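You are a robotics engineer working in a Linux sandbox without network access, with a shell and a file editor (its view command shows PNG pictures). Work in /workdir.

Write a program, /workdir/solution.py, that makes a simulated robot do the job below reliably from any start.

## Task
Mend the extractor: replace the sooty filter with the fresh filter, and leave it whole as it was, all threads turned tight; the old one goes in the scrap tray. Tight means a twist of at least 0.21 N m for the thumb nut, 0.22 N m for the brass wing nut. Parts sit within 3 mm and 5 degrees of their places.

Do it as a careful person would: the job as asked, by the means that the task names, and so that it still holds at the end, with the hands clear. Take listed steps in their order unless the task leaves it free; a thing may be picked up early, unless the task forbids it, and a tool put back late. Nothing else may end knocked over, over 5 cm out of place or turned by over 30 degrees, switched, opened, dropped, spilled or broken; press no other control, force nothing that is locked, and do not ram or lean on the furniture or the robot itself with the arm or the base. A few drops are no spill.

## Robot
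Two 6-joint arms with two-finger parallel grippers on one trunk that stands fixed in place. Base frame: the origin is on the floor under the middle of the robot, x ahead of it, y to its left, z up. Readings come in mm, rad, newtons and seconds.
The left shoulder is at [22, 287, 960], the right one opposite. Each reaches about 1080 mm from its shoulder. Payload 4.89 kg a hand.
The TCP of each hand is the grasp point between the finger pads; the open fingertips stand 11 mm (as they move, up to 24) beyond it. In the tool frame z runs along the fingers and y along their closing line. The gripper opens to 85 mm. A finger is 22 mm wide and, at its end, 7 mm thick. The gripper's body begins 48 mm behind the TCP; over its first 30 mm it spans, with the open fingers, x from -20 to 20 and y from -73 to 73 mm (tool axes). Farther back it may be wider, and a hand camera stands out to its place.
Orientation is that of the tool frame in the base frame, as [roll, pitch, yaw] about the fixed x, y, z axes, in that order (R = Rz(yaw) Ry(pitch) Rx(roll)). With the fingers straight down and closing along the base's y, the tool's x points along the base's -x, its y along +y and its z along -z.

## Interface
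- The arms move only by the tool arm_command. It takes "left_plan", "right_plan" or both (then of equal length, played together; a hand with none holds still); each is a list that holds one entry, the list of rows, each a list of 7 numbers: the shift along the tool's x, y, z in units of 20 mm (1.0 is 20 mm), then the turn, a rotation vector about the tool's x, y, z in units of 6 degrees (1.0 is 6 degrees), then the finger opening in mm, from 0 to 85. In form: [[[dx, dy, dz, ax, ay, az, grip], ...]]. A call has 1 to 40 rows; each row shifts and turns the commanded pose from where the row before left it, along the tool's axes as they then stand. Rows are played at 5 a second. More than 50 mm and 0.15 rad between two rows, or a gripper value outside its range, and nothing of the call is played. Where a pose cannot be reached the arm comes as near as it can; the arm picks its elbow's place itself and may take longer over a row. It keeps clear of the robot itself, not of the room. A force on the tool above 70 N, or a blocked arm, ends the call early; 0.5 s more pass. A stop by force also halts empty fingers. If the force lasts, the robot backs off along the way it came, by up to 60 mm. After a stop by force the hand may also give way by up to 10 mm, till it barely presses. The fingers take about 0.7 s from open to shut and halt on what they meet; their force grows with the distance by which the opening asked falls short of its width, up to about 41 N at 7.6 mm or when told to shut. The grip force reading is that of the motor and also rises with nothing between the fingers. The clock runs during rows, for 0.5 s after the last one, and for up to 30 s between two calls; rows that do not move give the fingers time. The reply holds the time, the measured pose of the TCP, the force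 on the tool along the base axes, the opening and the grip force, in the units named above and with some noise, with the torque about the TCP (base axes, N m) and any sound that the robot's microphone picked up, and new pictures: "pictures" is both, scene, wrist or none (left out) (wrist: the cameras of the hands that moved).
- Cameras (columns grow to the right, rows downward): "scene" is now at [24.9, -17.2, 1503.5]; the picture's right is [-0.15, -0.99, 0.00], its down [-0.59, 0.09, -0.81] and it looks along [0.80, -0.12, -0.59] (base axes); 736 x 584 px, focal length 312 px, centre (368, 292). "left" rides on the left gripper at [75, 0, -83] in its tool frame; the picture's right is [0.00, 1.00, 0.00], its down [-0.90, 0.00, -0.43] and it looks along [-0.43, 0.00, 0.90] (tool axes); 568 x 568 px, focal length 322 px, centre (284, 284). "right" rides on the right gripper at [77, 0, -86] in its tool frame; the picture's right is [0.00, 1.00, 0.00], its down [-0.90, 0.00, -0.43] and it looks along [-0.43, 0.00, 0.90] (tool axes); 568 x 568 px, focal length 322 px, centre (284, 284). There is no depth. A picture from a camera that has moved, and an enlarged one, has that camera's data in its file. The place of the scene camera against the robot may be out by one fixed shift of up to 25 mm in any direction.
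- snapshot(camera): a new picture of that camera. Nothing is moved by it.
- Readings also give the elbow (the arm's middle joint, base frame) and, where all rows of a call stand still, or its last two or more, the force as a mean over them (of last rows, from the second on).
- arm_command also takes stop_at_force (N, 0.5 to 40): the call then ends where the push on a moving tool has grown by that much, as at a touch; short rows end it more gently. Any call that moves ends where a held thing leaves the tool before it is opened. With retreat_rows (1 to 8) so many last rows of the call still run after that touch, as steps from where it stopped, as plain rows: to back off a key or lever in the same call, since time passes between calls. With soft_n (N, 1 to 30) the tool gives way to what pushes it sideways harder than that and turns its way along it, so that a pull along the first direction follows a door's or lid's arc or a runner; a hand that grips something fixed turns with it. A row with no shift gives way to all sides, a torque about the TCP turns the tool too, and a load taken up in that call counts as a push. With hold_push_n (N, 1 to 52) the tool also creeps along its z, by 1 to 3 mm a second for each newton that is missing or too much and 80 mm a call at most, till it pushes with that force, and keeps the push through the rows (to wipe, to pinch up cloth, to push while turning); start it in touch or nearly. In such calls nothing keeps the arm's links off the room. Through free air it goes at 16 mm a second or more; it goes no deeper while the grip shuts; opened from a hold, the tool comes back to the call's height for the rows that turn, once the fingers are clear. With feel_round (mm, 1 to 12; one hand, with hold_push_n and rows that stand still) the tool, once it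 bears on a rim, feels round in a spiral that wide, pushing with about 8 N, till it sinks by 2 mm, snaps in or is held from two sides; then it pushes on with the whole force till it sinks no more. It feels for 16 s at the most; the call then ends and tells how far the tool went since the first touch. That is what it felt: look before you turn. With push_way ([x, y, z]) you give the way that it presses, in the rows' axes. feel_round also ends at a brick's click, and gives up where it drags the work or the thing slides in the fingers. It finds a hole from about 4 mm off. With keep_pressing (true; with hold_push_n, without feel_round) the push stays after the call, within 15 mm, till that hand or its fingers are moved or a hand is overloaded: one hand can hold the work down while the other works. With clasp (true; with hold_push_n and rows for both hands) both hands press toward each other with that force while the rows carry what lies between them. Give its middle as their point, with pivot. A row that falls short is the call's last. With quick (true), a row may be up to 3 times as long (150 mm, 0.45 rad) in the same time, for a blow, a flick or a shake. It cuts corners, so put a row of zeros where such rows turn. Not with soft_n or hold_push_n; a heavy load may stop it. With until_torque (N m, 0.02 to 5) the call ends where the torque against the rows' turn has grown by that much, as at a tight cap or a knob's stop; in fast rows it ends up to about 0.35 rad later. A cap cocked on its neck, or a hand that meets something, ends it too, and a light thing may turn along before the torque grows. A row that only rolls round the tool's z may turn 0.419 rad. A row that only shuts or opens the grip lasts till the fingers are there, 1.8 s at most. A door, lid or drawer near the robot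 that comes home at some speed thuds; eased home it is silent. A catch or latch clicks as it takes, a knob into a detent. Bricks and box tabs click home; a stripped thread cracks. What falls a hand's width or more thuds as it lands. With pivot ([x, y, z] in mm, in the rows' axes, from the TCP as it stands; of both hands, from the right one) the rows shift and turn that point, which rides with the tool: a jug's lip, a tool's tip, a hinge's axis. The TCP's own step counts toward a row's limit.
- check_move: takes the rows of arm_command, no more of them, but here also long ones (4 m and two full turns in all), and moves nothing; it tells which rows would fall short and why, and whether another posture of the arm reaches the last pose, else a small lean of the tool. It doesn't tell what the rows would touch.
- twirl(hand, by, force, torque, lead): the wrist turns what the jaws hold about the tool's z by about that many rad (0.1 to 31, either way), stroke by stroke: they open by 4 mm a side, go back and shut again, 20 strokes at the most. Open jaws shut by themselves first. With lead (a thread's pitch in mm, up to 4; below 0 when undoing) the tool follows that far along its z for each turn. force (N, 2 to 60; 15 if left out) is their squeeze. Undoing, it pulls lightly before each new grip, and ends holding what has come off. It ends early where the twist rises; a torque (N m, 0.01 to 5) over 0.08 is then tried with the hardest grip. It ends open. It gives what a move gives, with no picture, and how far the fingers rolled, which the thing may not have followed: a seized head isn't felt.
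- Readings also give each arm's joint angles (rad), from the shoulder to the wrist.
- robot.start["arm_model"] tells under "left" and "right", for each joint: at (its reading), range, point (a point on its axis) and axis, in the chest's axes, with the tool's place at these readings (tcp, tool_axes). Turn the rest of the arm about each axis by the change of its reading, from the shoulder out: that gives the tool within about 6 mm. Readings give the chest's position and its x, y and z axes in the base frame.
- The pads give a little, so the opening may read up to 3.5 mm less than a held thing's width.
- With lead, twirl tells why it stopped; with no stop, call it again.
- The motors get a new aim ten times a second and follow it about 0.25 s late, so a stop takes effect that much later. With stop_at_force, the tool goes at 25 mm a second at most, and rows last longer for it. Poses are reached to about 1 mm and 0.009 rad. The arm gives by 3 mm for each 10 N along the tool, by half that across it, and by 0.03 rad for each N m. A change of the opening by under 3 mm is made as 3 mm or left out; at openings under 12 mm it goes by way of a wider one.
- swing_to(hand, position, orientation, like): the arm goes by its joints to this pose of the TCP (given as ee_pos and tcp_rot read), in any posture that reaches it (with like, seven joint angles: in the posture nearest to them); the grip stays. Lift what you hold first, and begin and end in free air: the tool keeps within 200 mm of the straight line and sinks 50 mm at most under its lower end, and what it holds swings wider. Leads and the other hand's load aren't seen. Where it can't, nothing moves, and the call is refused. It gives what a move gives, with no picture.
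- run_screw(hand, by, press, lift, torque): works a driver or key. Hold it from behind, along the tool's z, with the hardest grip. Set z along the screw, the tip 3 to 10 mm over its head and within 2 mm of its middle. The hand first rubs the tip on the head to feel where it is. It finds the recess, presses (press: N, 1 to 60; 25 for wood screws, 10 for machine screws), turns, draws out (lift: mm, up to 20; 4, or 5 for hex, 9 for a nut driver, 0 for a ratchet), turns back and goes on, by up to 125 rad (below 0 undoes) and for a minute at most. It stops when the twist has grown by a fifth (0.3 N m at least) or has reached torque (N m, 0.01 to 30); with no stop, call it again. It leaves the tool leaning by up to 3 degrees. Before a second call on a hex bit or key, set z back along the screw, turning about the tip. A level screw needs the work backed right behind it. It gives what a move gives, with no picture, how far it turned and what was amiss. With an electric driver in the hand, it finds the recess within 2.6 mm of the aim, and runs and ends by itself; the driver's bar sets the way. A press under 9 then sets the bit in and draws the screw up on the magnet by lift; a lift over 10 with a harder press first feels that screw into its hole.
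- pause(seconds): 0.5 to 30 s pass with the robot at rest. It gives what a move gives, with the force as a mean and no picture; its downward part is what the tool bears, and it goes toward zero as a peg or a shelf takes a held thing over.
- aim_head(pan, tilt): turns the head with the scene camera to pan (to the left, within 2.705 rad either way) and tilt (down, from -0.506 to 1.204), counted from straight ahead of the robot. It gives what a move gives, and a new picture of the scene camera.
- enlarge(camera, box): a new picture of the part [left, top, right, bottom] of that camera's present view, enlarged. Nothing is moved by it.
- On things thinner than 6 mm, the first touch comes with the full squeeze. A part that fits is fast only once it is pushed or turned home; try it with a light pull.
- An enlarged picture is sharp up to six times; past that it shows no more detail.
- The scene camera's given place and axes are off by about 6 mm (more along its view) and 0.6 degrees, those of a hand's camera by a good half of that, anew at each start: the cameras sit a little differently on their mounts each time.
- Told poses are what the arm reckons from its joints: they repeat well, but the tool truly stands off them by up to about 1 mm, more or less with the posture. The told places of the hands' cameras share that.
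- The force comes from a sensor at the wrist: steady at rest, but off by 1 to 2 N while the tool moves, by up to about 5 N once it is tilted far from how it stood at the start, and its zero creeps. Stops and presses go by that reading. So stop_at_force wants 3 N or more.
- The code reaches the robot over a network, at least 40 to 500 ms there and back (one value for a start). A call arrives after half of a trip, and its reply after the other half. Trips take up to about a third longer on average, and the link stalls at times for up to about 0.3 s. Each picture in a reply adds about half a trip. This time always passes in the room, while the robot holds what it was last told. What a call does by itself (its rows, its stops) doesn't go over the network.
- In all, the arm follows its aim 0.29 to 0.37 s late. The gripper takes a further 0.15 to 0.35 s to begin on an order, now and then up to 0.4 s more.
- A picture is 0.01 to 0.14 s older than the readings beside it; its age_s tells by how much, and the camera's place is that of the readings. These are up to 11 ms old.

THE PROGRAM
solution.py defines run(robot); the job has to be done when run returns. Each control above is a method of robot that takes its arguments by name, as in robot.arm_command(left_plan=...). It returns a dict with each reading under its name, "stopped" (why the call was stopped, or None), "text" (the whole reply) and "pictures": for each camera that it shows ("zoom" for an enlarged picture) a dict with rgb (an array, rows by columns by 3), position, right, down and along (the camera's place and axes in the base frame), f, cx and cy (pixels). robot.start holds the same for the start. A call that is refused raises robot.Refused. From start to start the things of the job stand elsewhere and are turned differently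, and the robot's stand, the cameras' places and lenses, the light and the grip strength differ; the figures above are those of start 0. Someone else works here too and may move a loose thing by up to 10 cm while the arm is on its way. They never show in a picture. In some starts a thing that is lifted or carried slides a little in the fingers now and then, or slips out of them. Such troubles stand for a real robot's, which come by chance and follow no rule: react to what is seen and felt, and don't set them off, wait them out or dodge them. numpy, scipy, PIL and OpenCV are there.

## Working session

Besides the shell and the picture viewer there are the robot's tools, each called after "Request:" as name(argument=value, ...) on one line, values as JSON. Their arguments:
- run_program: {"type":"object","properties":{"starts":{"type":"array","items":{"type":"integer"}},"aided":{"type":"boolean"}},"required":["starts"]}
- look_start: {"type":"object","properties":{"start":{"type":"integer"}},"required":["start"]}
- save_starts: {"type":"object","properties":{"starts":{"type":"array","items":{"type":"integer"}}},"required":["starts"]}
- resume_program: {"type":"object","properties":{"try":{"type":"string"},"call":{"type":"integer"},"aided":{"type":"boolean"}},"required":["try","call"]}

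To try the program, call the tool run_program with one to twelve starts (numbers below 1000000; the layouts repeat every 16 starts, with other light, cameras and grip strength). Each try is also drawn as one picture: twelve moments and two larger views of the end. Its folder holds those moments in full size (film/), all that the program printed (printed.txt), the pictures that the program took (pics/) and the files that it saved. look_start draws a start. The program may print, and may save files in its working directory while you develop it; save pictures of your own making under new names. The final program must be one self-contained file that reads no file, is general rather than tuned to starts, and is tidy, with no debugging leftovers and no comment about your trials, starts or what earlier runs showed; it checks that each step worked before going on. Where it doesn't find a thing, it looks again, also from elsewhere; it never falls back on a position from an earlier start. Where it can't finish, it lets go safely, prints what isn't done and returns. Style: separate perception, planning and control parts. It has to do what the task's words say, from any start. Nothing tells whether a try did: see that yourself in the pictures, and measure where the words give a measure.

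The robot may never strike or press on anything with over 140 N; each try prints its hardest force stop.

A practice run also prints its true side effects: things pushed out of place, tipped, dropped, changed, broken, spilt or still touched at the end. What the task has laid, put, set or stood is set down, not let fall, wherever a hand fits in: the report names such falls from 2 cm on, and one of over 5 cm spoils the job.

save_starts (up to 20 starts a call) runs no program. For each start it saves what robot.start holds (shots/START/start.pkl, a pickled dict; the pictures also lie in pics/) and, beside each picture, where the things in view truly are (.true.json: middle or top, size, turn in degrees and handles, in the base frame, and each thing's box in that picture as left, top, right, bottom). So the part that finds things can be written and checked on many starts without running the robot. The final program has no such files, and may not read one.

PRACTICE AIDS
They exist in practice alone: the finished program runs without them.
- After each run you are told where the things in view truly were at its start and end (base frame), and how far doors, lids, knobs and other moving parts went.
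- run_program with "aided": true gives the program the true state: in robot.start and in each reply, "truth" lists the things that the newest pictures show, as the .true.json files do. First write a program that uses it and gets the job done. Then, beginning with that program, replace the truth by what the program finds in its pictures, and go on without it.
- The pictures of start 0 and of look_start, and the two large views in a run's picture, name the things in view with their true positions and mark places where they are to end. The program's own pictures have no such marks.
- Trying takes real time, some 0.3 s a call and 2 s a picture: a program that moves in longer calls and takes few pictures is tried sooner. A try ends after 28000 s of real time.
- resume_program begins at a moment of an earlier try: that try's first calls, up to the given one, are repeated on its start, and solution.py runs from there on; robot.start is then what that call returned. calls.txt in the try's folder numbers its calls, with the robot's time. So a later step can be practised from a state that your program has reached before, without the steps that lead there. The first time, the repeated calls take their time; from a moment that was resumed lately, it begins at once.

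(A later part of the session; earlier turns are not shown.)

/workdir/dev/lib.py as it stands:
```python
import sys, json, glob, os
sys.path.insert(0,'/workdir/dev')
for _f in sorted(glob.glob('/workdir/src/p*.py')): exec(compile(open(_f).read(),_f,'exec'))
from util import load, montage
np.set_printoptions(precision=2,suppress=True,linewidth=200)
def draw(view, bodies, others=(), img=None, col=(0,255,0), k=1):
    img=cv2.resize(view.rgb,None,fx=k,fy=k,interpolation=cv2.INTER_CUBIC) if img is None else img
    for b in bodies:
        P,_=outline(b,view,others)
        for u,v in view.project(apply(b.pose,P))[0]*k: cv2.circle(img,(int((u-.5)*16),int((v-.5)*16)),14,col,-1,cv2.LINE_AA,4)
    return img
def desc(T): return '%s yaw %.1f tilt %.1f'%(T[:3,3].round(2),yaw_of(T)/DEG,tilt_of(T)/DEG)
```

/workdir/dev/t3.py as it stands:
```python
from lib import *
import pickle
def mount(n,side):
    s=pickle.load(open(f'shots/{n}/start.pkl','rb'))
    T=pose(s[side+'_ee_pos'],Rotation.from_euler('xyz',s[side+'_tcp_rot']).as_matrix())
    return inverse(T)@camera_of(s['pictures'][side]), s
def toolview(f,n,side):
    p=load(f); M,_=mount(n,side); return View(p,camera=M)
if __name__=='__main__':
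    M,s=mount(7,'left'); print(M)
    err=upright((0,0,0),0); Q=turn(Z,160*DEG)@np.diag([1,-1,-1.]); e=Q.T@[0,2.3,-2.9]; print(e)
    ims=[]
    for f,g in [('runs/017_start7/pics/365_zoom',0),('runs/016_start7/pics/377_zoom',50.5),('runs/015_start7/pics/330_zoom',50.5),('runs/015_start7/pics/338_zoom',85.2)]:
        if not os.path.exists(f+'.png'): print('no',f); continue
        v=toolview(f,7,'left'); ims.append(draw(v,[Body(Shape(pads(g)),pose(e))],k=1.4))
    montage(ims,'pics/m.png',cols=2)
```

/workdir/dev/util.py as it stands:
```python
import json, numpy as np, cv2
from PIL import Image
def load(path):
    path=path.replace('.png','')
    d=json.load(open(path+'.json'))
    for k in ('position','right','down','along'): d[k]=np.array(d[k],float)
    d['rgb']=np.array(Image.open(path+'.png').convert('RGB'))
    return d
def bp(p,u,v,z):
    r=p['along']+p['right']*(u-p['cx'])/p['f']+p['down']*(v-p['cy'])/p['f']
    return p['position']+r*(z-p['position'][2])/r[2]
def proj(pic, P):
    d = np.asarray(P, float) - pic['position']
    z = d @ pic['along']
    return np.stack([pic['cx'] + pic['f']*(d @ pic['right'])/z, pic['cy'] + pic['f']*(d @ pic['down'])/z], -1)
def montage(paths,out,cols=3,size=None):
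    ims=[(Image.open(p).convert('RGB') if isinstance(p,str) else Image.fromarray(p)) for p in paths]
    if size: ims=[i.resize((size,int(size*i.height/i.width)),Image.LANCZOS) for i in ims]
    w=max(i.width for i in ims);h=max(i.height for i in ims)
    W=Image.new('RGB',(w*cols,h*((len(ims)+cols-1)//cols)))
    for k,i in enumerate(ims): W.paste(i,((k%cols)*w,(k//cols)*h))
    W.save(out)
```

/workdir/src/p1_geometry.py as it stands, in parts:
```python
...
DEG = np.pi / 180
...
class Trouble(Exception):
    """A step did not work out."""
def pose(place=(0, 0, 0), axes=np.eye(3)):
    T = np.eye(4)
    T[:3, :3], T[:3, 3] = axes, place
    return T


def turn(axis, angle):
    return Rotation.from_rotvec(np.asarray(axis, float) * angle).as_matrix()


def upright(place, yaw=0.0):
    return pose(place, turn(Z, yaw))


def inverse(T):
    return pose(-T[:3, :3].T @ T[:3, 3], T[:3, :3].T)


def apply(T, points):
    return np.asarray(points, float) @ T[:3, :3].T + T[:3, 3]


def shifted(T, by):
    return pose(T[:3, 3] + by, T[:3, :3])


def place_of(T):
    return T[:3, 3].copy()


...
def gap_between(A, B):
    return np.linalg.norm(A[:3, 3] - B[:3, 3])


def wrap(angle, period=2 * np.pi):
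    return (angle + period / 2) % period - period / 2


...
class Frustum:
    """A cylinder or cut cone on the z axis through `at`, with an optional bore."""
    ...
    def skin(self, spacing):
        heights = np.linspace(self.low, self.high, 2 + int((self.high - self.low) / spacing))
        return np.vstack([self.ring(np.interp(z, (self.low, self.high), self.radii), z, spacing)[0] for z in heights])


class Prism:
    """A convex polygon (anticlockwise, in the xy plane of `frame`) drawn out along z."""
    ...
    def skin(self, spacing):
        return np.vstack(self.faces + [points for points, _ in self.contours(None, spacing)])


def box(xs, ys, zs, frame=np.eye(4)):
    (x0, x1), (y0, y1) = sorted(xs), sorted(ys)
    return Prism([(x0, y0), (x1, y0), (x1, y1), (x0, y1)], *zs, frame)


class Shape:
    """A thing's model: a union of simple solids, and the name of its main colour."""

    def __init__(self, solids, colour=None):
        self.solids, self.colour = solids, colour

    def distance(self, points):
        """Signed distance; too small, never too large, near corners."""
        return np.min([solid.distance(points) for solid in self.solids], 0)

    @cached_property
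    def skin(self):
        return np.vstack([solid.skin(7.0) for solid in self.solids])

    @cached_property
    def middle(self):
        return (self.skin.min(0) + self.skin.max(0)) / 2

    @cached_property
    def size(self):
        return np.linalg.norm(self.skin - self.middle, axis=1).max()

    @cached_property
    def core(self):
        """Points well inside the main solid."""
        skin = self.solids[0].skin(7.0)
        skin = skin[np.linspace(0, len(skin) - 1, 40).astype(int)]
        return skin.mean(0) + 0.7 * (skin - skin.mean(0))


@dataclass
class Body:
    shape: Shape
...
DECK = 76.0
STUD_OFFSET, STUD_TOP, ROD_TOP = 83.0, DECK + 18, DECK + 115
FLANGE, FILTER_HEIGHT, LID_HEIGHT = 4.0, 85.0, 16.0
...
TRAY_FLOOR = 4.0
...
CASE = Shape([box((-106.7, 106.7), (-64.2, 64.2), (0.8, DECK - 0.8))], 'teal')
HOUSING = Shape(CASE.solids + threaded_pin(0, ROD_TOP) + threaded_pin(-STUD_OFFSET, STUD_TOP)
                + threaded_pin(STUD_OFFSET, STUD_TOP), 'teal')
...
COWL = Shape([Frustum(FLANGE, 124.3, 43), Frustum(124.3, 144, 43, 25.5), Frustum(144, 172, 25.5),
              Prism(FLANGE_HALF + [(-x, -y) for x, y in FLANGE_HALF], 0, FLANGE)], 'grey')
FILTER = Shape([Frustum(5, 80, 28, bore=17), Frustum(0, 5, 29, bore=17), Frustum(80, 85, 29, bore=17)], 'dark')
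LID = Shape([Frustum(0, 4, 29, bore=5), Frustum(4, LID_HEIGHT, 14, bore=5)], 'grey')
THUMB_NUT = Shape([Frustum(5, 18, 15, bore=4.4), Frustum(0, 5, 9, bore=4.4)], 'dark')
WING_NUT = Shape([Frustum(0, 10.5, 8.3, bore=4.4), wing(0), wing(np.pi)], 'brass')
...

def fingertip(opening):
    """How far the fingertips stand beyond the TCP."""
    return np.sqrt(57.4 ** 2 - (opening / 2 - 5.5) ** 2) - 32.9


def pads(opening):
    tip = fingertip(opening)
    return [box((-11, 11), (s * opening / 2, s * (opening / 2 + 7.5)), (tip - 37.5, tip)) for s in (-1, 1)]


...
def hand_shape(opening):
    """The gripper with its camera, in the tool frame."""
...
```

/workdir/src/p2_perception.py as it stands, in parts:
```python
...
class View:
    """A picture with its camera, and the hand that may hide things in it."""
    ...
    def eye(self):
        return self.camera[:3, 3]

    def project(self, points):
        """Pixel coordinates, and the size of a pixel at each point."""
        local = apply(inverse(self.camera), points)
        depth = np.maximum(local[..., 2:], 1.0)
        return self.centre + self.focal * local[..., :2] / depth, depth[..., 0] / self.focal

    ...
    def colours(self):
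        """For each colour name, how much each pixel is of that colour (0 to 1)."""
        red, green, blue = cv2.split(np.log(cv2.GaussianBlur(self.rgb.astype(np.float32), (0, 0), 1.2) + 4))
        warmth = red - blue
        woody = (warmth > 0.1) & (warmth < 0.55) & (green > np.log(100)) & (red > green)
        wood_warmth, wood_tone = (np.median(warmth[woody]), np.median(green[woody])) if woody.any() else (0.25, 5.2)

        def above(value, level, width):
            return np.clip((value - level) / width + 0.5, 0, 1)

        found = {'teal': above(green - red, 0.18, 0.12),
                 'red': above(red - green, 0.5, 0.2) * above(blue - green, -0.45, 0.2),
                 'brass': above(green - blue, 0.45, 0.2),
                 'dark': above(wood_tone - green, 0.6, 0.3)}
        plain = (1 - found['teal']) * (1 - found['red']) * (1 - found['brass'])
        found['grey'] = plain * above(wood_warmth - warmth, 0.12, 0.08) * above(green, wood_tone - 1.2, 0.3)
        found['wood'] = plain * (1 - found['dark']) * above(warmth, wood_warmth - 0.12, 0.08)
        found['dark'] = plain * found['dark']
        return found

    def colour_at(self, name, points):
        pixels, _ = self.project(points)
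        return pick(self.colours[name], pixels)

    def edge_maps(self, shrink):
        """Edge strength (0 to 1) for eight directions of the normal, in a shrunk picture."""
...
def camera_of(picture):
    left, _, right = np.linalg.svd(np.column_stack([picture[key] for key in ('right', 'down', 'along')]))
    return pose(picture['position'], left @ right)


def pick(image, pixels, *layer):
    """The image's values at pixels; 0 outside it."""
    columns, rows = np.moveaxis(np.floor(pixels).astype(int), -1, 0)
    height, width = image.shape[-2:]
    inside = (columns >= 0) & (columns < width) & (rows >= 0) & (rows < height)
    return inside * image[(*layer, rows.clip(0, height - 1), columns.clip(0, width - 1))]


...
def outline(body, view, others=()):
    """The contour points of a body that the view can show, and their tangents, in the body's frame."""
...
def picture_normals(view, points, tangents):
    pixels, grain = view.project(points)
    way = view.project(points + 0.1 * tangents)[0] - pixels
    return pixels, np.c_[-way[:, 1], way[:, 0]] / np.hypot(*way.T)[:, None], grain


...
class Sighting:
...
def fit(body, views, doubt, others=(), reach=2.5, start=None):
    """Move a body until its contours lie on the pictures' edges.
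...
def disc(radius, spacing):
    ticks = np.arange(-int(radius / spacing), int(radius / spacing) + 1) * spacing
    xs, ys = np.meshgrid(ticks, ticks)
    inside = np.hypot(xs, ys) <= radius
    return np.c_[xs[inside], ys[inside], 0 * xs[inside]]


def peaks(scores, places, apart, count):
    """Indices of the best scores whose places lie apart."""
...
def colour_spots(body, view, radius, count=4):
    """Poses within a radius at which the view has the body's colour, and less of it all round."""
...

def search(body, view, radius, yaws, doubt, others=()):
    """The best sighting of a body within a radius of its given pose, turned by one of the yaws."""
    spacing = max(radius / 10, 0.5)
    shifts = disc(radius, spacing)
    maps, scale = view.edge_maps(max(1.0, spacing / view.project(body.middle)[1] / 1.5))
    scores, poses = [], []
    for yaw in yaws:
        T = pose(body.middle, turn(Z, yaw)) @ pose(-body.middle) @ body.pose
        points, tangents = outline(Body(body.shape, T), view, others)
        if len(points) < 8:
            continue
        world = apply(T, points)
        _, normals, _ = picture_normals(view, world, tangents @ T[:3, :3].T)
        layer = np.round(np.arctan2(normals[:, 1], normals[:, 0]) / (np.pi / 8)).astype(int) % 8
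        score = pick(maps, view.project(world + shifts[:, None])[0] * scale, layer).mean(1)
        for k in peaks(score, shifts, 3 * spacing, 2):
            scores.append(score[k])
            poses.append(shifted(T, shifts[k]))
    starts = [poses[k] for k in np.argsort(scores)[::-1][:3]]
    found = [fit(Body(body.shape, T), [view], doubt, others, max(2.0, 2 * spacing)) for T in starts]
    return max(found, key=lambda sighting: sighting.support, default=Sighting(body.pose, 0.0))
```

```bash
cd /workdir; cat > dev/t6.py <<'EOF'
from lib import *
from t3 import mount, toolview
def open_pads(tip):
    half=[(10.8,tip-36.8),(10.8,tip-5),(9.9,tip-2.1),(5.8,tip)]
    poly=half+[(-a,b) for a,b in half[::-1]]
    F=pose(axes=turn(X,np.pi/2))
    return Shape([Prism(poly,*sorted((s*a,s*b)),F) for s in(-1,1) for a,b in((42.4,43.8),(43.8,49.0))])
links=Body(Shape(hand_shape(85).solids[2:8]),np.eye(4))
P=open_pads(9.3)
import time
E=[]
for n in range(16):
    for side in('left','right'):
        t=time.time()
        M,s=mount(n,side); v=View(s['pictures'][side],M,links)
        r=[search(Body(P,pose((0,0,d))),v,7,[0],[3,3,3,0,0,0]) for d in np.arange(-7.5,8,2.5)]
        r.sort(key=lambda s:-s.support); best=r[0]
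        other=[x.support for x in r if gap_between(x.pose,best.pose)>1]
        E.append(best.pose[:3,3]); print(n,side,best.pose[:3,3],round(best.support,2),np.round(other[:1],2),len(other),round(time.time()-t,1),end=' | ' if side=='left' else '\n')
print(np.mean(E,0),np.std(E,0))
EOF
python dev/t6.py
```

```text
0 left [-4.82  2.33  8.08] 0.54 [0.41] 6 4.4 | 0 right [-4.27 -5.62  0.35] 0.84 [0.69] 6 3.6
1 left [ 1.74 -3.65  2.73] 0.82 [0.69] 6 3.4 | 1 right [-1.84 -0.57 -0.11] 0.86 [0.74] 6 3.6
2 left [ 0.35 -2.56  2.66] 0.85 [0.73] 6 5.4 | 2 right [ 1.01 -3.32  3.36] 0.85 [0.69] 6 2.8
3 left [1.68 1.41 3.18] 0.85 [0.72] 6 2.7 | 3 right [-1.34  3.28  3.13] 0.82 [0.68] 6 2.7
4 left [1.86 3.06 3.86] 0.83 [0.71] 5 5.9 | 4 right [-5.79  1.43 -0.1 ] 0.85 [0.73] 6 2.5
5 left [ 1.27 -4.73  8.68] 0.86 [0.59] 6 4.0 | 5 right [1.89 1.13 0.23] 0.81 [0.73] 6 5.9
6 left [ 2.45 -0.65 -3.25] 0.84 [0.75] 4 3.7 | 6 right [-2.24  2.43  3.86] 0.85 [0.72] 5 2.7
7 left [1.36 1.91 2.41] 0.78 [0.66] 6 2.8 | 7 right [2.67 0.33 1.38] 0.82 [0.7] 5 3.0
8 left [ 0.8  -0.27  8.09] 0.83 [0.64] 6 4.3 | 8 right [-1.55  1.09  0.74] 0.86 [0.71] 6 2.2
9 left [2.02 2.56 3.62] 0.86 [0.69] 6 3.3 | 9 right [ 3.41  4.02 -5.13] 0.83 [0.71] 6 2.5
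10 left [3.9  1.82 0.29] 0.87 [0.71] 6 2.4 | 10 right [ 2.61  1.59 -1.02] 0.88 [0.73] 6 2.5
11 left [ 1.71 -0.03  1.92] 0.86 [0.68] 6 2.8 | 11 right [-2.39 -1.24  0.33] 0.81 [0.69] 6 2.6
12 left [ 2.66 -5.12  2.04] 0.8 [0.71] 6 2.1 | 12 right [ 3.96  2.61 -2.52] 0.84 [0.73] 6 3.2
13 left [ 1.23  3.27 -1.84] 0.84 [0.72] 6 2.3 | 13 right [ 0.94 -0.23 -0.62] 0.86 [0.72] 6 2.6
14 left [-0.8  -1.79  0.31] 0.85 [0.69] 6 3.6 | 14 right [0.31 2.51 3.72] 0.82 [0.72] 5 2.7
15 left [ 1.57 -0.11 -4.93] 0.89 [0.74] 5 2.5 | 15 right [-1.49  0.2   2.98] 0.86 [0.69] 6 3.3
[0.47 0.22 1.51] [2.43 2.56 3.23]
```

```bash
cd /workdir; python - <<'EOF'
import re
s=open('src/p2_perception.py').read()
i=s.index('def search(')
s=s[:i]+'''def search(shape, guesses, view, radius, doubt, others=()):
    """The best sighting of a shape within a radius, sideways, of one of the guessed poses."""
    spacing = max(radius / 10, 0.5)
    shifts = disc(radius, spacing)
    maps, scale = view.edge_maps(max(1.0, spacing / view.project(apply(guesses[0], shape.middle))[1] / 1.5))
    scores, poses = [], []
    for guess in guesses:
        points, tangents = outline(Body(shape, guess), view, others)
        if len(points) < 8:
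            continue
        world = apply(guess, points)
        _, normals, _ = picture_normals(view, world, tangents @ guess[:3, :3].T)
        layer = np.round(np.arctan2(normals[:, 1], normals[:, 0]) / (np.pi / 8)).astype(int) % 8
        score = pick(maps, view.project(world + shifts[:, None])[0] * scale, layer).mean(1)
        for k in peaks(score, shifts, 3 * spacing, 2):
            scores.append(score[k])
            poses.append(shifted(guess, shifts[k]))
    found = [fit(Body(shape, poses[k]), [view], doubt, others, max(2.0, 2 * spacing)) for k in np.argsort(scores)[::-1][:3]]
    return max(found, key=lambda sighting: sighting.support, default=Sighting(guesses[0], 0.0))
'''
open('src/p2_perception.py','w').write(s)
s=open('dev/t6.py').read()
i=s.index('        r=[search'); j=s.index('print(np.mean')
s=s[:i]+'''        a=search(P,[pose((0,0,d)) for d in np.arange(-12,13,1.5)],v,10,[3,3,3,0,0,0])
        best=search(P,[shifted(a.pose,d*Z) for d in np.arange(-4,4.1,1)],v,3,[3,3,3,0,0,0])
        E.append(best.pose[:3,3]); print(n,side,round(a.support,2),best.pose[:3,3],round(best.support,2),round(time.time()-t,1),end=' | ' if side=='left' else '\\n')
'''+s[j:]
open('dev/t6.py','w').write(s)
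EOF
OMP_NUM_THREADS=1 python dev/t6.py
```

```text
0 left 0.85 [-4.82  2.35 12.91] 0.85 1.7 | 0 right 0.84 [-4.27 -5.62  0.35] 0.84 1.2
1 left 0.82 [ 1.74 -3.65  2.73] 0.82 1.7 | 1 right 0.86 [-1.84 -0.57 -0.11] 0.86 1.9
2 left 0.85 [ 0.35 -2.56  2.66] 0.85 2.3 | 2 right 0.85 [ 1.01 -3.32  3.36] 0.85 2.8
3 left 0.85 [1.68 1.41 3.18] 0.85 2.7 | 3 right 0.82 [-1.34  3.28  3.13] 0.82 2.8
4 left 0.83 [1.86 3.06 3.87] 0.83 2.3 | 4 right 0.85 [-5.79  1.43 -0.1 ] 0.85 1.7
5 left 0.86 [ 1.27 -4.72  8.68] 0.86 3.3 | 5 right 0.81 [1.9  1.13 0.25] 0.82 1.6
6 left 0.84 [ 2.45 -0.65 -3.25] 0.84 2.3 | 6 right 0.85 [-2.24  2.43  3.86] 0.85 1.9
7 left 0.78 [1.36 1.91 2.42] 0.78 2.9 | 7 right 0.82 [2.67 0.33 1.38] 0.82 2.3
8 left 0.83 [ 0.8  -0.27  8.09] 0.83 2.0 | 8 right 0.86 [-1.55  1.09  0.74] 0.86 2.1
9 left 0.86 [2.01 2.56 3.63] 0.86 2.8 | 9 right 0.83 [ 3.42  4.02 -5.11] 0.83 2.6
10 left 0.88 [3.9  1.82 0.28] 0.88 2.9 | 10 right 0.88 [ 2.61  1.59 -1.02] 0.88 2.2
11 left 0.86 [ 1.71 -0.03  1.92] 0.87 1.5 | 11 right 0.81 [-2.39 -1.24  0.34] 0.81 3.3
12 left 0.8 [ 2.66 -5.12  2.04] 0.8 2.8 | 12 right 0.84 [ 3.96  2.61 -2.53] 0.84 2.7
13 left 0.83 [ 1.23  3.27 -1.84] 0.84 2.2 | 13 right 0.86 [ 0.94 -0.23 -0.62] 0.86 2.1
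14 left 0.84 [-0.8  -1.79  0.31] 0.84 2.6 | 14 right 0.82 [0.31 2.51 3.72] 0.82 2.4
15 left 0.89 [ 1.57 -0.11 -4.92] 0.89 2.0 | 15 right 0.86 [-1.49  0.2   2.98] 0.86 2.5
[0.47 0.22 1.67] [2.43 2.56 3.62]
```

```bash
cd /workdir; python - <<'EOF'
s=open('src/p1_geometry.py').read()
s=s.replace('''def wrap(angle''','''def swung(T, about, angle):
    """A pose turned about the vertical through a point."""
    return upright(about, angle) @ shifted(T, -np.asarray(about))


def wrap(angle''')
s=s.replace('''    @cached_property
    def middle(self):
        return (self.skin.min(0) + self.skin.max(0)) / 2
''','''    @cached_property
    def bounds(self):
        return self.skin.min(0), self.skin.max(0)

    @cached_property
    def middle(self):
        return np.mean(self.bounds, 0)
''')
s=s.replace('''    """A thing's model: a union of simple solids, and the name of its main colour."""

    def __init__(self, solids, colour=None):
        self.solids, self.colour = solids, colour
''','''    """A thing's model: a union of simple solids, its main colour, and whether it looks alike all round."""

    def __init__(self, solids, colour=None, is_round=False):
        self.solids, self.colour, self.is_round = solids, colour, is_round
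''')
s=s.replace("Frustum(80, 85, 29, bore=17)], 'dark')","Frustum(80, 85, 29, bore=17)], 'dark', True)")
s=s.replace("Frustum(4, LID_HEIGHT, 14, bore=5)], 'grey')","Frustum(4, LID_HEIGHT, 14, bore=5)], 'grey', True)")
s=s.replace("Frustum(0, 5, 9, bore=4.4)], 'dark')","Frustum(0, 5, 9, bore=4.4)], 'dark', True)")
s=s.replace("@dataclass\nclass Body:","@dataclass(eq=False)\nclass Body:")
s=s.replace('''

def fingertip(opening):''','''CLOSED_EXTRACTOR = Shape(CASE.solids + [Frustum(DECK + solid.low, DECK + solid.high, *solid.radii)
                                        for solid in COWL.solids[:3]], 'teal')
# The bench top, and the strip and the wall behind the extractor, which the arms keep out of.
SURROUNDINGS = Shape([box((-900, 900), (-500, 340), (-60, 0)), box((-500, 500), (160, 340), (0, 250)),
                      box((-900, 900), (340, 400), (-60, 900))])


@dataclass(frozen=True)
class Kind:
    """How a kind of part is held, and how it sits on the extractor."""
    shape: Shape
    width: float       # between the fingers
    opening: int       # of the fingers before the grip
    floor: float       # height of the fingertips over the part's underside
    rise: float        # lift that frees it from what it sits over
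    rim: float         # height over its seat at which it catches when off centre
    lead: float = 0.0  # height over its seat at which a nut rests before it is turned


COWL_KIND = Kind(COWL, 51, 85, 145, 119, STUD_TOP - DECK)
FILTER_KIND = Kind(FILTER, 58, 85, 60, ROD_TOP - DECK, 8)
LID_KIND = Kind(LID, 28, 54, 6.5, 30, 30)
THUMB_KIND = Kind(THUMB_NUT, 29.5, 46, 4.3, 14, 14, 8)
WING_KIND = Kind(WING_NUT, 16.5, 46, 3, 14, 14, 7.5)


@dataclass(eq=False)
class Part(Body):
    name: str
    kind: Kind
    seat: np.ndarray      # in the housing's frame
    state: str            # 'seated', 'screwed', 'held', 'loose' or 'lost'
    tight_yaw: float = None  # of a wing nut as it was found, against the housing


class World:
    """What the robot knows of the bench and the things on it."""

    def __init__(self, housing_pose):
        def part(name, kind, x, z, state='seated'):
            return Part(kind.shape, housing_pose @ pose((x, 0, z)), name, kind, pose((x, 0, z)), state)

        self.housing = Body(HOUSING, housing_pose)
        self.tray = None
        self.bench = None
        self.wing_nuts = [part(f'{side} wing nut', WING_KIND, x, DECK + FLANGE, 'screwed')
                          for side, x in (('right', STUD_OFFSET), ('left', -STUD_OFFSET))]
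        self.cowl = part('cowl', COWL_KIND, 0, DECK)
        self.thumb_nut = part('thumb nut', THUMB_KIND, 0, DECK + FILTER_HEIGHT + LID_HEIGHT, 'screwed')
        self.lid = part('lid', LID_KIND, 0, DECK + FILTER_HEIGHT)
        self.old_filter = part('sooty filter', FILTER_KIND, 0, DECK)
        self.new_filter = part('fresh filter', FILTER_KIND, 0, DECK, 'lost')
        self.parts = [*self.wing_nuts, self.cowl, self.thumb_nut, self.lid, self.old_filter, self.new_filter]

    def move_housing(self, new_pose):
        change = new_pose @ inverse(self.housing.pose)
        for body in [self.housing] + [part for part in self.parts if part.state in ('seated', 'screwed')]:
            body.pose = change @ body.pose

    def seat_of(self, part):
        return self.housing.pose @ part.seat

    def things(self, but=None):
        standing = [part for part in self.parts if part.state not in ('held', 'lost')]
        return [body for body in (self.housing, self.tray, *standing) if body not in (None, but)]

    def obstacles(self, but=None):
        return self.things(but) + [Body(SURROUNDINGS, self.housing.pose)]


def fingertip(opening):''')
s+='''

PAD_FACE = [(10.8, -27.5), (10.8, 4.3), (9.9, 7.2), (5.8, 9.3), (-5.8, 9.3), (-9.9, 7.2), (-10.8, 4.3), (-10.8, -27.5)]
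OPEN_PADS = Shape([Prism(PAD_FACE, *sorted((s * inner, s * outer)), pose(axes=turn(X, np.pi / 2)))
                   for s in (-1, 1) for inner, outer in ((42.4, 43.8), (43.8, 49.0))])
'''
open('src/p1_geometry.py','w').write(s)

s=open('src/p2_perception.py').read()
s=s.replace("found = {'teal': above(green - red, 0.18, 0.12),","found = {'teal': above(green - red, 0.18, 0.12) * above(green - blue, -0.22, 0.1),")
s+='''

SURE = 0.5
STANDING = (5, 5, 1, 0, 0, 0.1)


class Camera:
    """The scene camera or, with an arm, that hand's camera. `shift` corrects its told place."""

    def __init__(self, robot, arm=None):
        self.robot, self.arm = robot, arm
        self.name = arm.side if arm else 'scene'
        self.lens = robot.start['pictures'][self.name]
        self.mount = inverse(self.carrier) @ camera_of(self.lens)
        self.shift = np.zeros(3)

    @property
    def carrier(self):
        return self.arm.pose if self.arm else np.eye(4)

    def view(self, place=None, radius=None):
        """A new picture; of a place, enlarged as far as the radius around it allows."""
        window = (0, 0, 0, 0)
        if place is not None:
            whole = View(self.lens, self.carrier @ shifted(self.mount, self.shift))
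            pixel, grain = whole.project(place)
            half = np.clip(radius / grain, whole.extent.min() / 14, whole.extent.min() / 2)
            pixel = np.clip(pixel, half, whole.extent - half)
            window = [int(edge) for edge in (*(pixel - half), *(pixel + half))]
        if any(window):
            picture = self.robot.enlarge(camera=self.name, box=window)['pictures']['zoom']
        else:
            picture = self.robot.snapshot(camera=self.name)['pictures'][self.name]
        carrier = camera_of(picture) @ inverse(self.mount)
        hand = Body(hand_shape(round(self.arm.width)), carrier) if self.arm else None
        return View(picture, carrier @ shifted(self.mount, self.shift), hand)

    def aim(self, place):
        """Turn the head towards a place."""
        ray = place - place_of(self.mount)
        reply = self.robot.aim_head(pan=np.arctan2(ray[1], ray[0]), tilt=np.arctan2(-ray[2], np.hypot(*ray[:2])))
        self.mount = camera_of(reply['pictures'][self.name])

    def calibrate(self):
        """Measure a hand camera's place against the open finger pads."""
        self.shift = np.zeros(3)
        view = self.view(apply(self.arm.pose, -8 * Z), 75)
        tool = view.hand.pose
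        view.camera, view.hand = inverse(tool) @ view.camera, Body(Shape(view.hand.shape.solids[2:8]), np.eye(4))
        found = search(OPEN_PADS, [pose(z * Z) for z in np.arange(-16.5, 17, 1.5)], view, 10, (3, 3, 3, 0, 0, 0))
        if found.support > 0.65:
            self.shift = -place_of(found.pose)
        return found.support > 0.65


def turnings(shape, T):
    """A pose in all the turns that look different."""
    count = 1 if shape.is_round else 12 if shape.size < 30 else 18
    return [swung(T, place_of(T), angle) for angle in wrap(np.arange(count) * np.pi / count, np.pi)]


def look_at(camera, body, others, radius=10):
    """Where a standing thing is, if it is near its known place."""
    view = camera.view(body.middle, body.shape.size + radius)
    guesses = turnings(body.shape, body.pose) if body.shape.size < 30 else [body.pose]
    found = search(body.shape, guesses, view, radius, STANDING, others)
    return found.pose if found.support > SURE else None


def hunt(camera, body, others, radius, depths=(0,)):
    """Where a standing thing is, within a wide radius. `depths` are heights to try besides its known one."""
    shape = body.shape
    doubt = np.add(STANDING, (0, 0, np.ptp(depths) / 5, 0, 0, 0)) * (3, 3, 1, 1, 1, 1)
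    spots = [Body(shape, T) for T in colour_spots(body, camera.view(), radius)]
    best = Sighting(None, SURE)
    for spot in [spot for spot in spots if all(other.distance(spot.middle) > 0 for other in others)][:3]:
        view = camera.view(spot.middle, 1.8 * shape.size)
        ray = (view.eye - spot.middle) / (view.eye - spot.middle)[2]
        guesses = [T for depth in depths for T in turnings(shape, shifted(spot.pose, depth * ray))]
        found = search(shape, guesses, view, max(20, 0.4 * shape.size), doubt, others)
        best = max(best, found, key=lambda sighting: sighting.support)
        if best.support > SURE + 0.15:
            break
    return best.pose


def look_at_load(camera, load):
    """How a held part sits in the tool frame."""
    view = camera.view(apply(camera.arm.pose, load.middle), load.shape.size + 10)
    expected = view.hand.pose @ load.pose
    guesses = [shifted(expected, z * Z) for z in (0, -3, 3, -6)]
    found = search(load.shape, guesses, view, 6, (3, 3, 3, 0.02, 0.02, 0 if load.shape.is_round else 0.1))
    return inverse(view.hand.pose) @ found.pose if found.support > SURE - 0.1 else None


class Bench:
    """A map of the bare bench top around a frame that lies on it."""
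    CELL, SPAN = 5.0, 500

    def __init__(self, view, frame):
        self.frame = frame
        xs, ys = np.meshgrid(*[np.arange(-self.SPAN, self.SPAN, self.CELL) + self.CELL / 2] * 2)
        bare = (view.colour_at('wood', apply(frame, np.dstack([xs, ys, 0 * xs]))) > 0.5).astype(np.uint8)
        bare = cv2.morphologyEx(bare, cv2.MORPH_OPEN, np.ones((2, 2)))
        _, patches = cv2.connectedComponents(cv2.morphologyEx(bare, cv2.MORPH_CLOSE, np.ones((4, 4))))
        beside = patches[(np.hypot(xs, ys) < 180) & (patches > 0)]
        top = np.isin(patches, np.flatnonzero(np.bincount(beside, minlength=1) > 50))
        self.rooms = cv2.distanceTransform(top.astype(np.uint8), cv2.DIST_L2, 5) * self.CELL

    def room_at(self, points):
        """The distance from points to the nearest edge or thing."""
        return pick(self.rooms, (apply(inverse(self.frame), points)[..., :2] + self.SPAN) / self.CELL)
'''
open('src/p2_perception.py','w').write(s)
EOF
cat > src/p3_planning.py <<'EOF'


# =============================================================================
# Planning
# =============================================================================

SIDES = {'left': 1, 'right': -1}
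UPPER_ARM, FOREARM, WRIST_LINK, HAND_LENGTH, WRIST_OFFSET, LINK_RADIUS = 425, 392, 100, 242, 134, 60
BACK_OFF = 50
HEADROOM = 14
LEANS = np.array([0, 8, 15, 22, 30, -20, -30, -42, -55, -63]) * DEG


def tool_axes(head, lean=0.0):
    """Fingers down, the camera towards `head`, and the hand leaning by `lean` to the camera's side."""
    return turn(Z, head) @ np.diag([1.0, -1.0, -1.0]) @ turn(Y, -lean)


def head_of(tool):
    return np.arctan2(tool[0, 1], -tool[1, 1])


def arm_base(side):
    return np.array([60.0, 420.0 * SIDES[side], 960.0])


def home(side):
    return pose((350, 450 * SIDES[side], 1260), tool_axes(np.pi))


def backed(tool, distance=BACK_OFF):
    return tool @ pose(-distance * Z)


def grip_on(kind, lean):
    """The tool's pose in the frame of a held part, with the camera over the part's x axis."""
    axes, low_side = tool_axes(0, lean), 1 if lean >= 0 else -1
    corner = (low_side * min(11 * np.cos(lean), 3 / max(np.tan(abs(lean)), 0.01)), 0, kind.floor)
    return pose(corner - axes @ (11 * low_side, 0, fingertip(kind.width)), axes)


def postures(side, tools, least_bend=0.3):
    """For tool poses: how awkward the arm is there (infinite out of reach), and points along its links."""
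    along = tools[:, :3, 2]
    wrist = tools[:, :3, 3] - HAND_LENGTH * along - arm_base(side)
    far = np.maximum(np.hypot(wrist[:, 0], wrist[:, 1]), WRIST_OFFSET)
    azimuth = np.arctan2(wrist[:, 1], wrist[:, 0]) + SIDES[side] * np.arcsin(WRIST_OFFSET / far)
    out = np.c_[np.cos(azimuth), np.sin(azimuth), 0 * azimuth]
    normal = np.cross(Z, out)
    across = np.cross(along, normal)
    sine = np.linalg.norm(across, axis=1)
    across /= np.maximum(sine, 1e-9)[:, None]
    joint = wrist - WRIST_LINK * across
    ahead, up = np.sum(joint * out, 1), joint[:, 2]
    bend = np.arccos(np.clip((ahead ** 2 + up ** 2 - UPPER_ARM ** 2 - FOREARM ** 2) / (2 * UPPER_ARM * FOREARM), -1, 1))
    shoulder = np.arctan2(ahead, up) - np.arctan2(FOREARM * np.sin(bend), UPPER_ARM + FOREARM * np.cos(bend))
    roll = np.arccos(np.clip(-np.sum(across * tools[:, :3, 0], 1), -1, 1))
    reachable = (far > 230) & (bend > least_bend) & (bend < 2.6) & (sine > 0.3) & (roll < 3.05 - least_bend / 3)
    elbow = UPPER_ARM * (np.sin(shoulder)[:, None] * out + np.cos(shoulder)[:, None] * Z)
    forearm_end = joint + SIDES[side] * WRIST_OFFSET * normal
    links = [wrist, joint] + [forearm_end + share * (elbow - forearm_end) for share in (0, 0.2, 0.4, 0.6, 0.8, 1)]
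    strain = 0.3 * roll + 1.5 * np.maximum(0.8 - bend, 0)
    return np.where(reachable, strain, np.inf), np.stack(links, 1) + arm_base(side)


def clearances(bodies, side, tools, opening, load=None, gripping=False, least_bend=0.3):
    """For tool poses the least gap (up to 30) between the arm and the bodies; minus infinity out of reach.

    When `gripping`, the fingertips may come six times nearer than the rest.
    """
    strain, links = postures(side, tools, least_bend)
    gaps = np.where(np.isfinite(strain), 30.0, -np.inf)
    inside = np.isfinite(strain)
    if not inside.any():
        return gaps
    points = hand_shape(opening).skin
    weights = np.where(gripping & (points[:, 2] > fingertip(opening) - 14), 6.0, 1.0)
    if load:
        points = np.vstack([points, apply(load.pose, load.shape.skin)])
        weights = np.r_[weights, np.ones(len(load.shape.skin))]
    resting = home(next(other for other in SIDES if other != side))
    for body in [*bodies, Body(RESTING_HAND, resting)]:
        seen_from_body = inverse(body.pose) @ tools[inside]
        local = points @ seen_from_body[:, :3, :3].transpose(0, 2, 1) + seen_from_body[:, None, :3, 3]
        distance = np.full(local.shape[:2], 30.0)
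        for solid, (low, high) in zip(body.shape.solids, body.shape.solid_bounds):
            if np.all(local.max((0, 1)) > low - 30) and np.all(local.min((0, 1)) < high + 30):
                near = np.all((local > low - 30) & (local < high + 30), -1)
                distance[near] = np.minimum(distance[near], solid.distance(local[near]))
        gaps[inside] = np.min([gaps[inside], (distance * weights).min(1),
                               body.distance(links[inside]).min(1) - LINK_RADIUS], 0)
    return gaps


def line(start, end, step=30.0, turn_step=0.12, long_way=False):
    """Tool poses in even steps after `start` up to `end`."""
    heads = head_of(start), head_of(end)
    swing = wrap(heads[1] - heads[0])
    swing -= long_way * 2 * np.pi * np.sign(swing)
    first, last = (turn(Z, -head) @ T[:3, :3] for head, T in zip(heads, (start, end)))
    lean = Rotation.from_matrix(last @ first.T).as_rotvec()
    count = int(max(gap_between(start, end) / step, np.linalg.norm(lean + swing * Z) / turn_step)) + 1
    return [pose(start[:3, 3] + share * (end[:3, 3] - start[:3, 3]),
                 turn(Z, heads[0] + share * swing) @ turn(lean, share) @ first)
            for share in np.arange(1, count + 1) / count]


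def plan_route(bodies, side, start, end, opening, load=None):
    """Tool poses that lead from start to end, clear of the bodies: straight, or up, across and down."""
    def raised(T, height, pull):
        inward = (arm_base(side) - T[:3, 3]) * (1, 1, 0)
        return shifted(T, (height - T[2, 3]) * Z + pull * inward / np.linalg.norm(inward))

    def gaps_at(tools):
        return clearances(bodies, side, np.array(tools), opening, load, least_bend=0.12)

    def is_clear(first, last, long_way):
        key = (first.tobytes(), last.tobytes(), long_way)
        if key not in checked:
            tools = np.array(line(first, last, 15, 0.06, long_way))
            wanted = np.full(len(tools), 20.0)
            for T, gap in zip((start, end), end_gaps):
                wanted = np.minimum(wanted, gap - 2 + 0.15 * np.linalg.norm(tools[:, :3, 3] - T[:3, 3], axis=1))
            checked[key] = np.isfinite(postures(side, tools, 0.12)[0]).all() and np.all(gaps_at(tools) >= wanted)
        return checked[key]

    checked, end_gaps = {}, np.maximum(gaps_at([start, end]), 0)
    top = max(start[2, 3], end[2, 3])
    routes = [[start, end]] + [[start, raised(start, top + lift, pulls[0]), raised(end, top + lift, pulls[1]), end]
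                               for lift in (0, 40, 80, 130, 190, 260)
                               for pulls in itertools.product((0, 70, 160), repeat=2)]
    routes.sort(key=lambda corners: sum(map(gap_between, corners, corners[1:])))
    for long_way, corners in itertools.product((False, True), routes):
        legs = [(a, b, long_way and k == len(corners) // 2 - 1) for k, (a, b) in enumerate(zip(corners, corners[1:]))]
        if all(is_clear(*leg) for leg in legs):
            return [T for a, b, long in legs for T in line(a, b, long_way=long) + [b]]
    raise Trouble(f'the {side} hand has no clear way')


def viewpoints(world, side, place, distance):
    """Tool poses that show a place to the hand's camera, easiest first."""
    seen_at = np.array([76, 0, -84]) + distance * turn(Y, -20 * DEG)[:, 2]
    options = [(head, lean) for lean in (0, 15 * DEG, -20 * DEG) for head in np.arange(12) * np.pi / 6]
    tools = np.array([pose(place, tool_axes(*option)) @ pose(-seen_at) for option in options])
    cost = postures(side, tools)[0] + np.abs(options)[:, 1]
    clear = clearances(world.obstacles(), side, tools, 85) > 25
    return [tools[k] for k in np.argsort(cost) if clear[k]]


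def lift_of(part, on_seat):
    """How far a part is raised before it travels."""
    return HEADROOM + (part.kind.rise if on_seat else 30)


def first_usable(world, side, part, tools, cost, lift, margin, tries=60):
    """Yield the indices, cheapest first, of tool poses at which a part can be gripped, let go and lifted."""
    bodies, kind = world.obstacles(but=part), part.kind
    lifted = tools + (pose(lift * Z) - np.eye(4))
    cost = cost + np.max([postures(side, T)[0] for T in (tools, backed(tools), lifted)], 0)
    for k in np.argsort(cost)[:min(tries, np.isfinite(cost).sum())]:
        shut = np.array([tools[k], (tools[k] + lifted[k]) / 2, lifted[k]])
        opened = np.array([backed(tools[k], distance) for distance in (0, BACK_OFF / 2, BACK_OFF)])
        if all(clearances(bodies, side, T, opening, gripping=True).min() > margin
               for T, opening in ((opened, kind.opening), (shut, round(kind.width)))):
            yield k, cost[k]


@dataclass
class Goals:
    """Poses in which a part may be left, with a cost for each."""
    poses: np.ndarray
    costs: np.ndarray
    on_seat: bool = False


def all_round(T, count=24):
    return [T @ upright((0, 0, 0), angle) for angle in np.arange(count) * 2 * np.pi / count]


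def seat_goals(world, part):
    seat = world.seat_of(part)
    poses = [seat] if part.kind is COWL_KIND else all_round(seat)
    return Goals(np.array(poses), np.zeros(len(poses)), True)


def tray_goals(world):
    return Goals(np.array(all_round(shifted(world.tray.pose, TRAY_FLOOR * Z))), np.zeros(24))


def parking_goals(world, part, reserved=()):
    """Places on the bare bench, well away from its edge and from other things."""
    frame, shape = world.bench.frame, part.shape
    foot = shape.skin[shape.skin[:, 2] < 12]
    foot = foot[::max(1, len(foot) // 40)] * (1, 1, 0) + 8 * Z
    places = disc(420, 20)
    places = places[(places[:, 1] < 40) & (world.bench.room_at(apply(frame, places)) > 45)]
    large, found = shape.size > 60, []
    for yaw in np.array([-45, 0, 45, 90]) * DEG if large else (0,):
        points = apply(frame, places[:, None] + foot @ turn(Z, yaw).T)
        room = world.bench.room_at(points).min(1)
        gaps = np.array([body.distance(points).min(1) for body in [*world.things(but=part), *reserved]])
        from_filter = np.linalg.norm(apply(frame, places) - place_of(world.new_filter.pose), axis=1)
        cost = (np.linalg.norm(places, axis=1) / 600 - np.minimum(room, 55) / 40 - np.minimum(gaps.min(0), 70) / 40
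                - np.minimum(from_filter, 300 if large else 150) / 100)
        found += [(cost[k], frame @ upright(places[k], yaw)) for k in np.flatnonzero((room > 20) & (gaps.min(0) > 25))]
    found = sorted(found, key=lambda option: option[0])[:40]
    options = [(cost, T) for cost, spot in found for T in all_round(spot, 2 if large else 12)]
    if not options:
        raise Trouble(f'there is no room on the bench for the {part.name}')
    return Goals(np.array([T for _, T in options]), np.array([cost for cost, _ in options]))


def plan_placing(world, side, part, in_hand, goals, margins=(10, 4)):
    """The best goal for a part that is held so, or None."""
    tools, lift = goals.poses @ inverse(in_hand), lift_of(part, goals.on_seat)
    for margin in margins:
        for k, _ in first_usable(world, side, part, tools, goals.costs, lift, margin):
            return goals.poses[k]
    return None


def plan_grasp(world, part, goals):
    """The arm and the tool pose with which a part is best taken to one of the goals."""
    turns = [0, np.pi] if part.kind is WING_KIND else np.arange(24) * np.pi / 12
    options = [(angle, lean) for lean in LEANS for angle in turns]
    tools = np.array([part.pose @ upright((0, 0, 0), angle) @ grip_on(part.kind, lean) for angle, lean in options])
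    itself = [Body(part.shape, part.pose)]
    for margin in (10, 4):
        found = []
        for side in SIDES:
            cost = 1.5 * np.abs(options)[:, 1]
            for k, strain in first_usable(world, side, part, tools, cost, lift_of(part, part.state == 'seated'), margin, 150):
                if (clearances(itself, side, tools[k:k + 1], part.kind.opening, gripping=True)[0] > 4 and
                        plan_placing(world, side, part, inverse(tools[k]) @ part.pose, goals, [margin]) is not None):
                    found.append((strain, side, tools[k]))
                    break
        if found:
            return min(found, key=lambda option: option[0])[1:]
    return None


# How far a wing nut's wings lead the fingers' closing line: with the pads flat on the hub they
# have play between the first two angles; beyond the last two the shutting fingers push them on to it.
HUB_DRIVE, HUB_PLAY, TIP_LEAST, TIP_MOST = 68 * DEG, 110 * DEG, -14 * DEG, 35 * DEG


@dataclass
class Window:
    """The range of headings in which a hand can turn a nut. `way` is 1 to undo it and -1 to do it up."""
    side: str
    grip: np.ndarray
    way: int
    start: float
    width: float
    entry: float = 0.0

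    def tool(self, place, angle):
        """The tool's pose on a nut, at an angle from the window's start."""
        return upright(place, self.start + self.way * angle) @ self.grip

    def wing_angle(self, yaw):
        return (self.way * (yaw - self.start - np.pi / 2) - TIP_LEAST) % np.pi + TIP_LEAST

    def hold(self, yaw):
        """How well (above 0) the hand can put a firm twist on wings that stand so."""
        angle = self.wing_angle(yaw)
        return min(angle - TIP_LEAST - 3 * DEG, HUB_DRIVE + self.width - 10 * DEG - angle)

    def stroke(self, yaw, near_seat):
        """First and last angle of the next stroke on a wing nut, and where its wings will then be."""
        angle = self.wing_angle(yaw)
        if angle < TIP_MOST and near_seat and angle + np.pi - HUB_PLAY < self.width - 20 * DEG:
            angle += np.pi
        if angle >= TIP_MOST:
            first, last = min(max(angle - HUB_PLAY, 0), self.width), self.width
            lead = max(angle - first, HUB_DRIVE)
        else:
            first = max(angle - 10 * DEG, 0)
            lead = angle - first
            last = min(self.width, 28 * DEG) if near_seat and lead < 4 * DEG else self.width
        return first, last, yaw + self.way * (last + lead - angle), lead > TIP_MOST


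def longest_run(flags):
    """Start and length of the longest run of true flags round a circle."""
    best, length = (0, 0), 0
    for k, flag in enumerate(np.r_[flags, flags]):
        length = length + 1 if flag else 0
        best = max(best, (k + 1 - length, min(length, len(flags))), key=lambda run: run[1])
    return best


def plan_window(world, nut, way, firm_yaws=()):
    """The best window in which to turn a nut; a wing nut must take a firm twist at the given yaws."""
    bodies, step = world.obstacles(but=nut), 2 * DEG
    seat = place_of(nut.pose) * (1, 1, 0) + world.seat_of(nut)[2, 3] * Z
    enough = 114 * DEG if nut.kind is WING_KIND else np.pi
    best, best_worth = None, -np.inf
    for lean, side in itertools.product(sorted(LEANS, key=abs), SIDES):
        if enough - 0.3 * abs(lean) < best_worth:
            continue
        grip = grip_on(nut.kind, lean)
        tools = np.array(all_round(pose(seat), 180)) @ grip
        strain = postures(side, tools + (pose((nut.kind.lead + 4) * Z) - np.eye(4)), 0.22)[0]
        usable = np.isfinite(strain)
        for opening in (nut.kind.opening, round(nut.kind.width)):
            usable[usable] = clearances(bodies, side, tools[usable], opening, gripping=True, least_bend=0.22) > 3
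        first, count = longest_run(usable)
        kept = min(count, round(enough / step) + 1)
        if kept < 20:
            continue
        run = min(((k + np.arange(kept)) % 180 for k in range(first, first + count - kept + 1)),
                  key=lambda indices: strain[indices].max())[::way]
        window = Window(side, grip, way, run[0] * step, (kept - 1) * step)
        hold = min((window.hold(yaw) for yaw in firm_yaws), default=1)
        worth = window.width - 0.3 * abs(lean) - 0.1 * strain[run].max() + 3 * min(hold - 8 * DEG, 0)
        if hold > 0 and worth > best_worth:
            for k, _ in first_usable(world, side, nut, tools[run], np.abs(np.arange(kept) - kept / 2) * step,
                                     lift_of(nut, True), 4):
                best, best_worth, window.entry = window, worth, k * step
                break
    if best is None:
        raise Trouble(f'no hand can turn the {nut.name}')
    return best
EOF
python - <<'EOF'
s=open('/workdir/src/p1_geometry.py').read()
s=s.replace('''    @cached_property
    def bounds(self):
        return self.skin.min(0), self.skin.max(0)

    @cached_property
    def middle(self):
        return np.mean(self.bounds, 0)
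''','''    @cached_property
    def solid_bounds(self):
        return [(skin.min(0), skin.max(0)) for skin in (solid.skin(7.0) for solid in self.solids)]

    @cached_property
    def middle(self):
        return (self.skin.min(0) + self.skin.max(0)) / 2
''')
s=s.replace("PAD_FACE = [","RESTING_HAND = Shape([Frustum(-300, 25, 95)])\nPAD_FACE = [")
open('/workdir/src/p1_geometry.py','w').write(s)
EOF
cat > dev/t7.py <<'EOF'
from lib import *
import time
for c in [(698,-38),(698,33),(627,33),(769,33),(769,104),(663,-2),(627,-38),(733,68)]:
    w=World(upright((*c,900),-45*DEG))
    out=[]
    t=time.time()
    for nut in w.wing_nuts:
        for way in(1,-1):
            y=-45*DEG
            W=plan_window(w,nut,way,[y,y+20*DEG] if way>0 else [y-5*DEG,y+30*DEG])
            out.append('%s lean %.0f start %.0f W %.0f b %.0f e %.0f'%(W.side[0],np.degrees(np.arcsin(W.grip[2,0]*-1)),wrap(W.start)/DEG,W.width/DEG,W.wing_angle(y)/DEG,W.entry/DEG))
    for p in (*w.wing_nuts,w.cowl): p.state='lost'
    W=plan_window(w,w.thumb_nut,1)
    out.append('%s lean %.0f start %.0f W %.0f'%(W.side[0],np.degrees(np.arcsin(W.grip[2,0]*-1)),wrap(W.start)/DEG,W.width/DEG))
    print(c,' | '.join(out),round(time.time()-t,1))
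EOF
OMP_NUM_THREADS=1 python dev/t7.py
```

```text
(698, -38) r lean -63 start 50 W 76 b -5 e 40 | r lean 15 start 4 W 106 b 139 e 62 | r lean 22 start 80 W 114 b 145 e 58 | l lean 15 start -168 W 114 b 147 e 58 | r lean -0 start 110 W 180 37.8
(698, 33) r lean -63 start 50 W 74 b -5 e 38 | r lean 15 start -10 W 92 b 125 e 62 | l lean 22 start 80 W 114 b 145 e 58 | l lean 15 start -168 W 114 b 147 e 58 | l lean -0 start 70 W 180 36.4
(627, 33) r lean -30 start 70 W 104 b 155 e 54 | r lean 15 start 10 W 112 b 145 e 58 | r lean 22 start 80 W 114 b 145 e 58 | l lean 15 start -168 W 114 b 147 e 58 | r lean -0 start 118 W 180 36.3
(769, 33) r lean -63 start 50 W 62 b -5 e 32 | r lean -63 start 112 W 62 b 67 e 32 | l lean 22 start 80 W 114 b 145 e 58 | l lean 15 start -168 W 114 b 147 e 58 | l lean 8 start 66 W 180 24.1
(769, 104) r lean -63 start 50 W 60 b -5 e 32 | r lean -63 start 110 W 60 b 65 e 30 | l lean 22 start 80 W 114 b 145 e 58 | l lean 15 start -168 W 114 b 147 e 58 | l lean -0 start 76 W 180 21.3
(663, -2) r lean -63 start 50 W 84 b -5 e 44 | r lean 15 start 6 W 108 b 141 e 56 | r lean 22 start 80 W 114 b 145 e 58 | l lean 15 start -168 W 114 b 147 e 58 | r lean -0 start 114 W 180 38.8
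(627, -38) r lean 30 start -110 W 112 b 155 e 56 | r lean -30 start -168 W 114 b 147 e 58 | r lean 30 start 86 W 114 b 139 e 58 | l lean 15 start -168 W 114 b 147 e 58 | l lean -0 start 62 W 180 33.5
(733, 68) r lean -63 start 50 W 68 b -5 e 36 | r lean -63 start 118 W 68 b 73 e 34 | l lean 22 start 80 W 114 b 145 e 58 | l lean 15 start -168 W 114 b 147 e 58 | l lean -0 start 72 W 180 33.0
```

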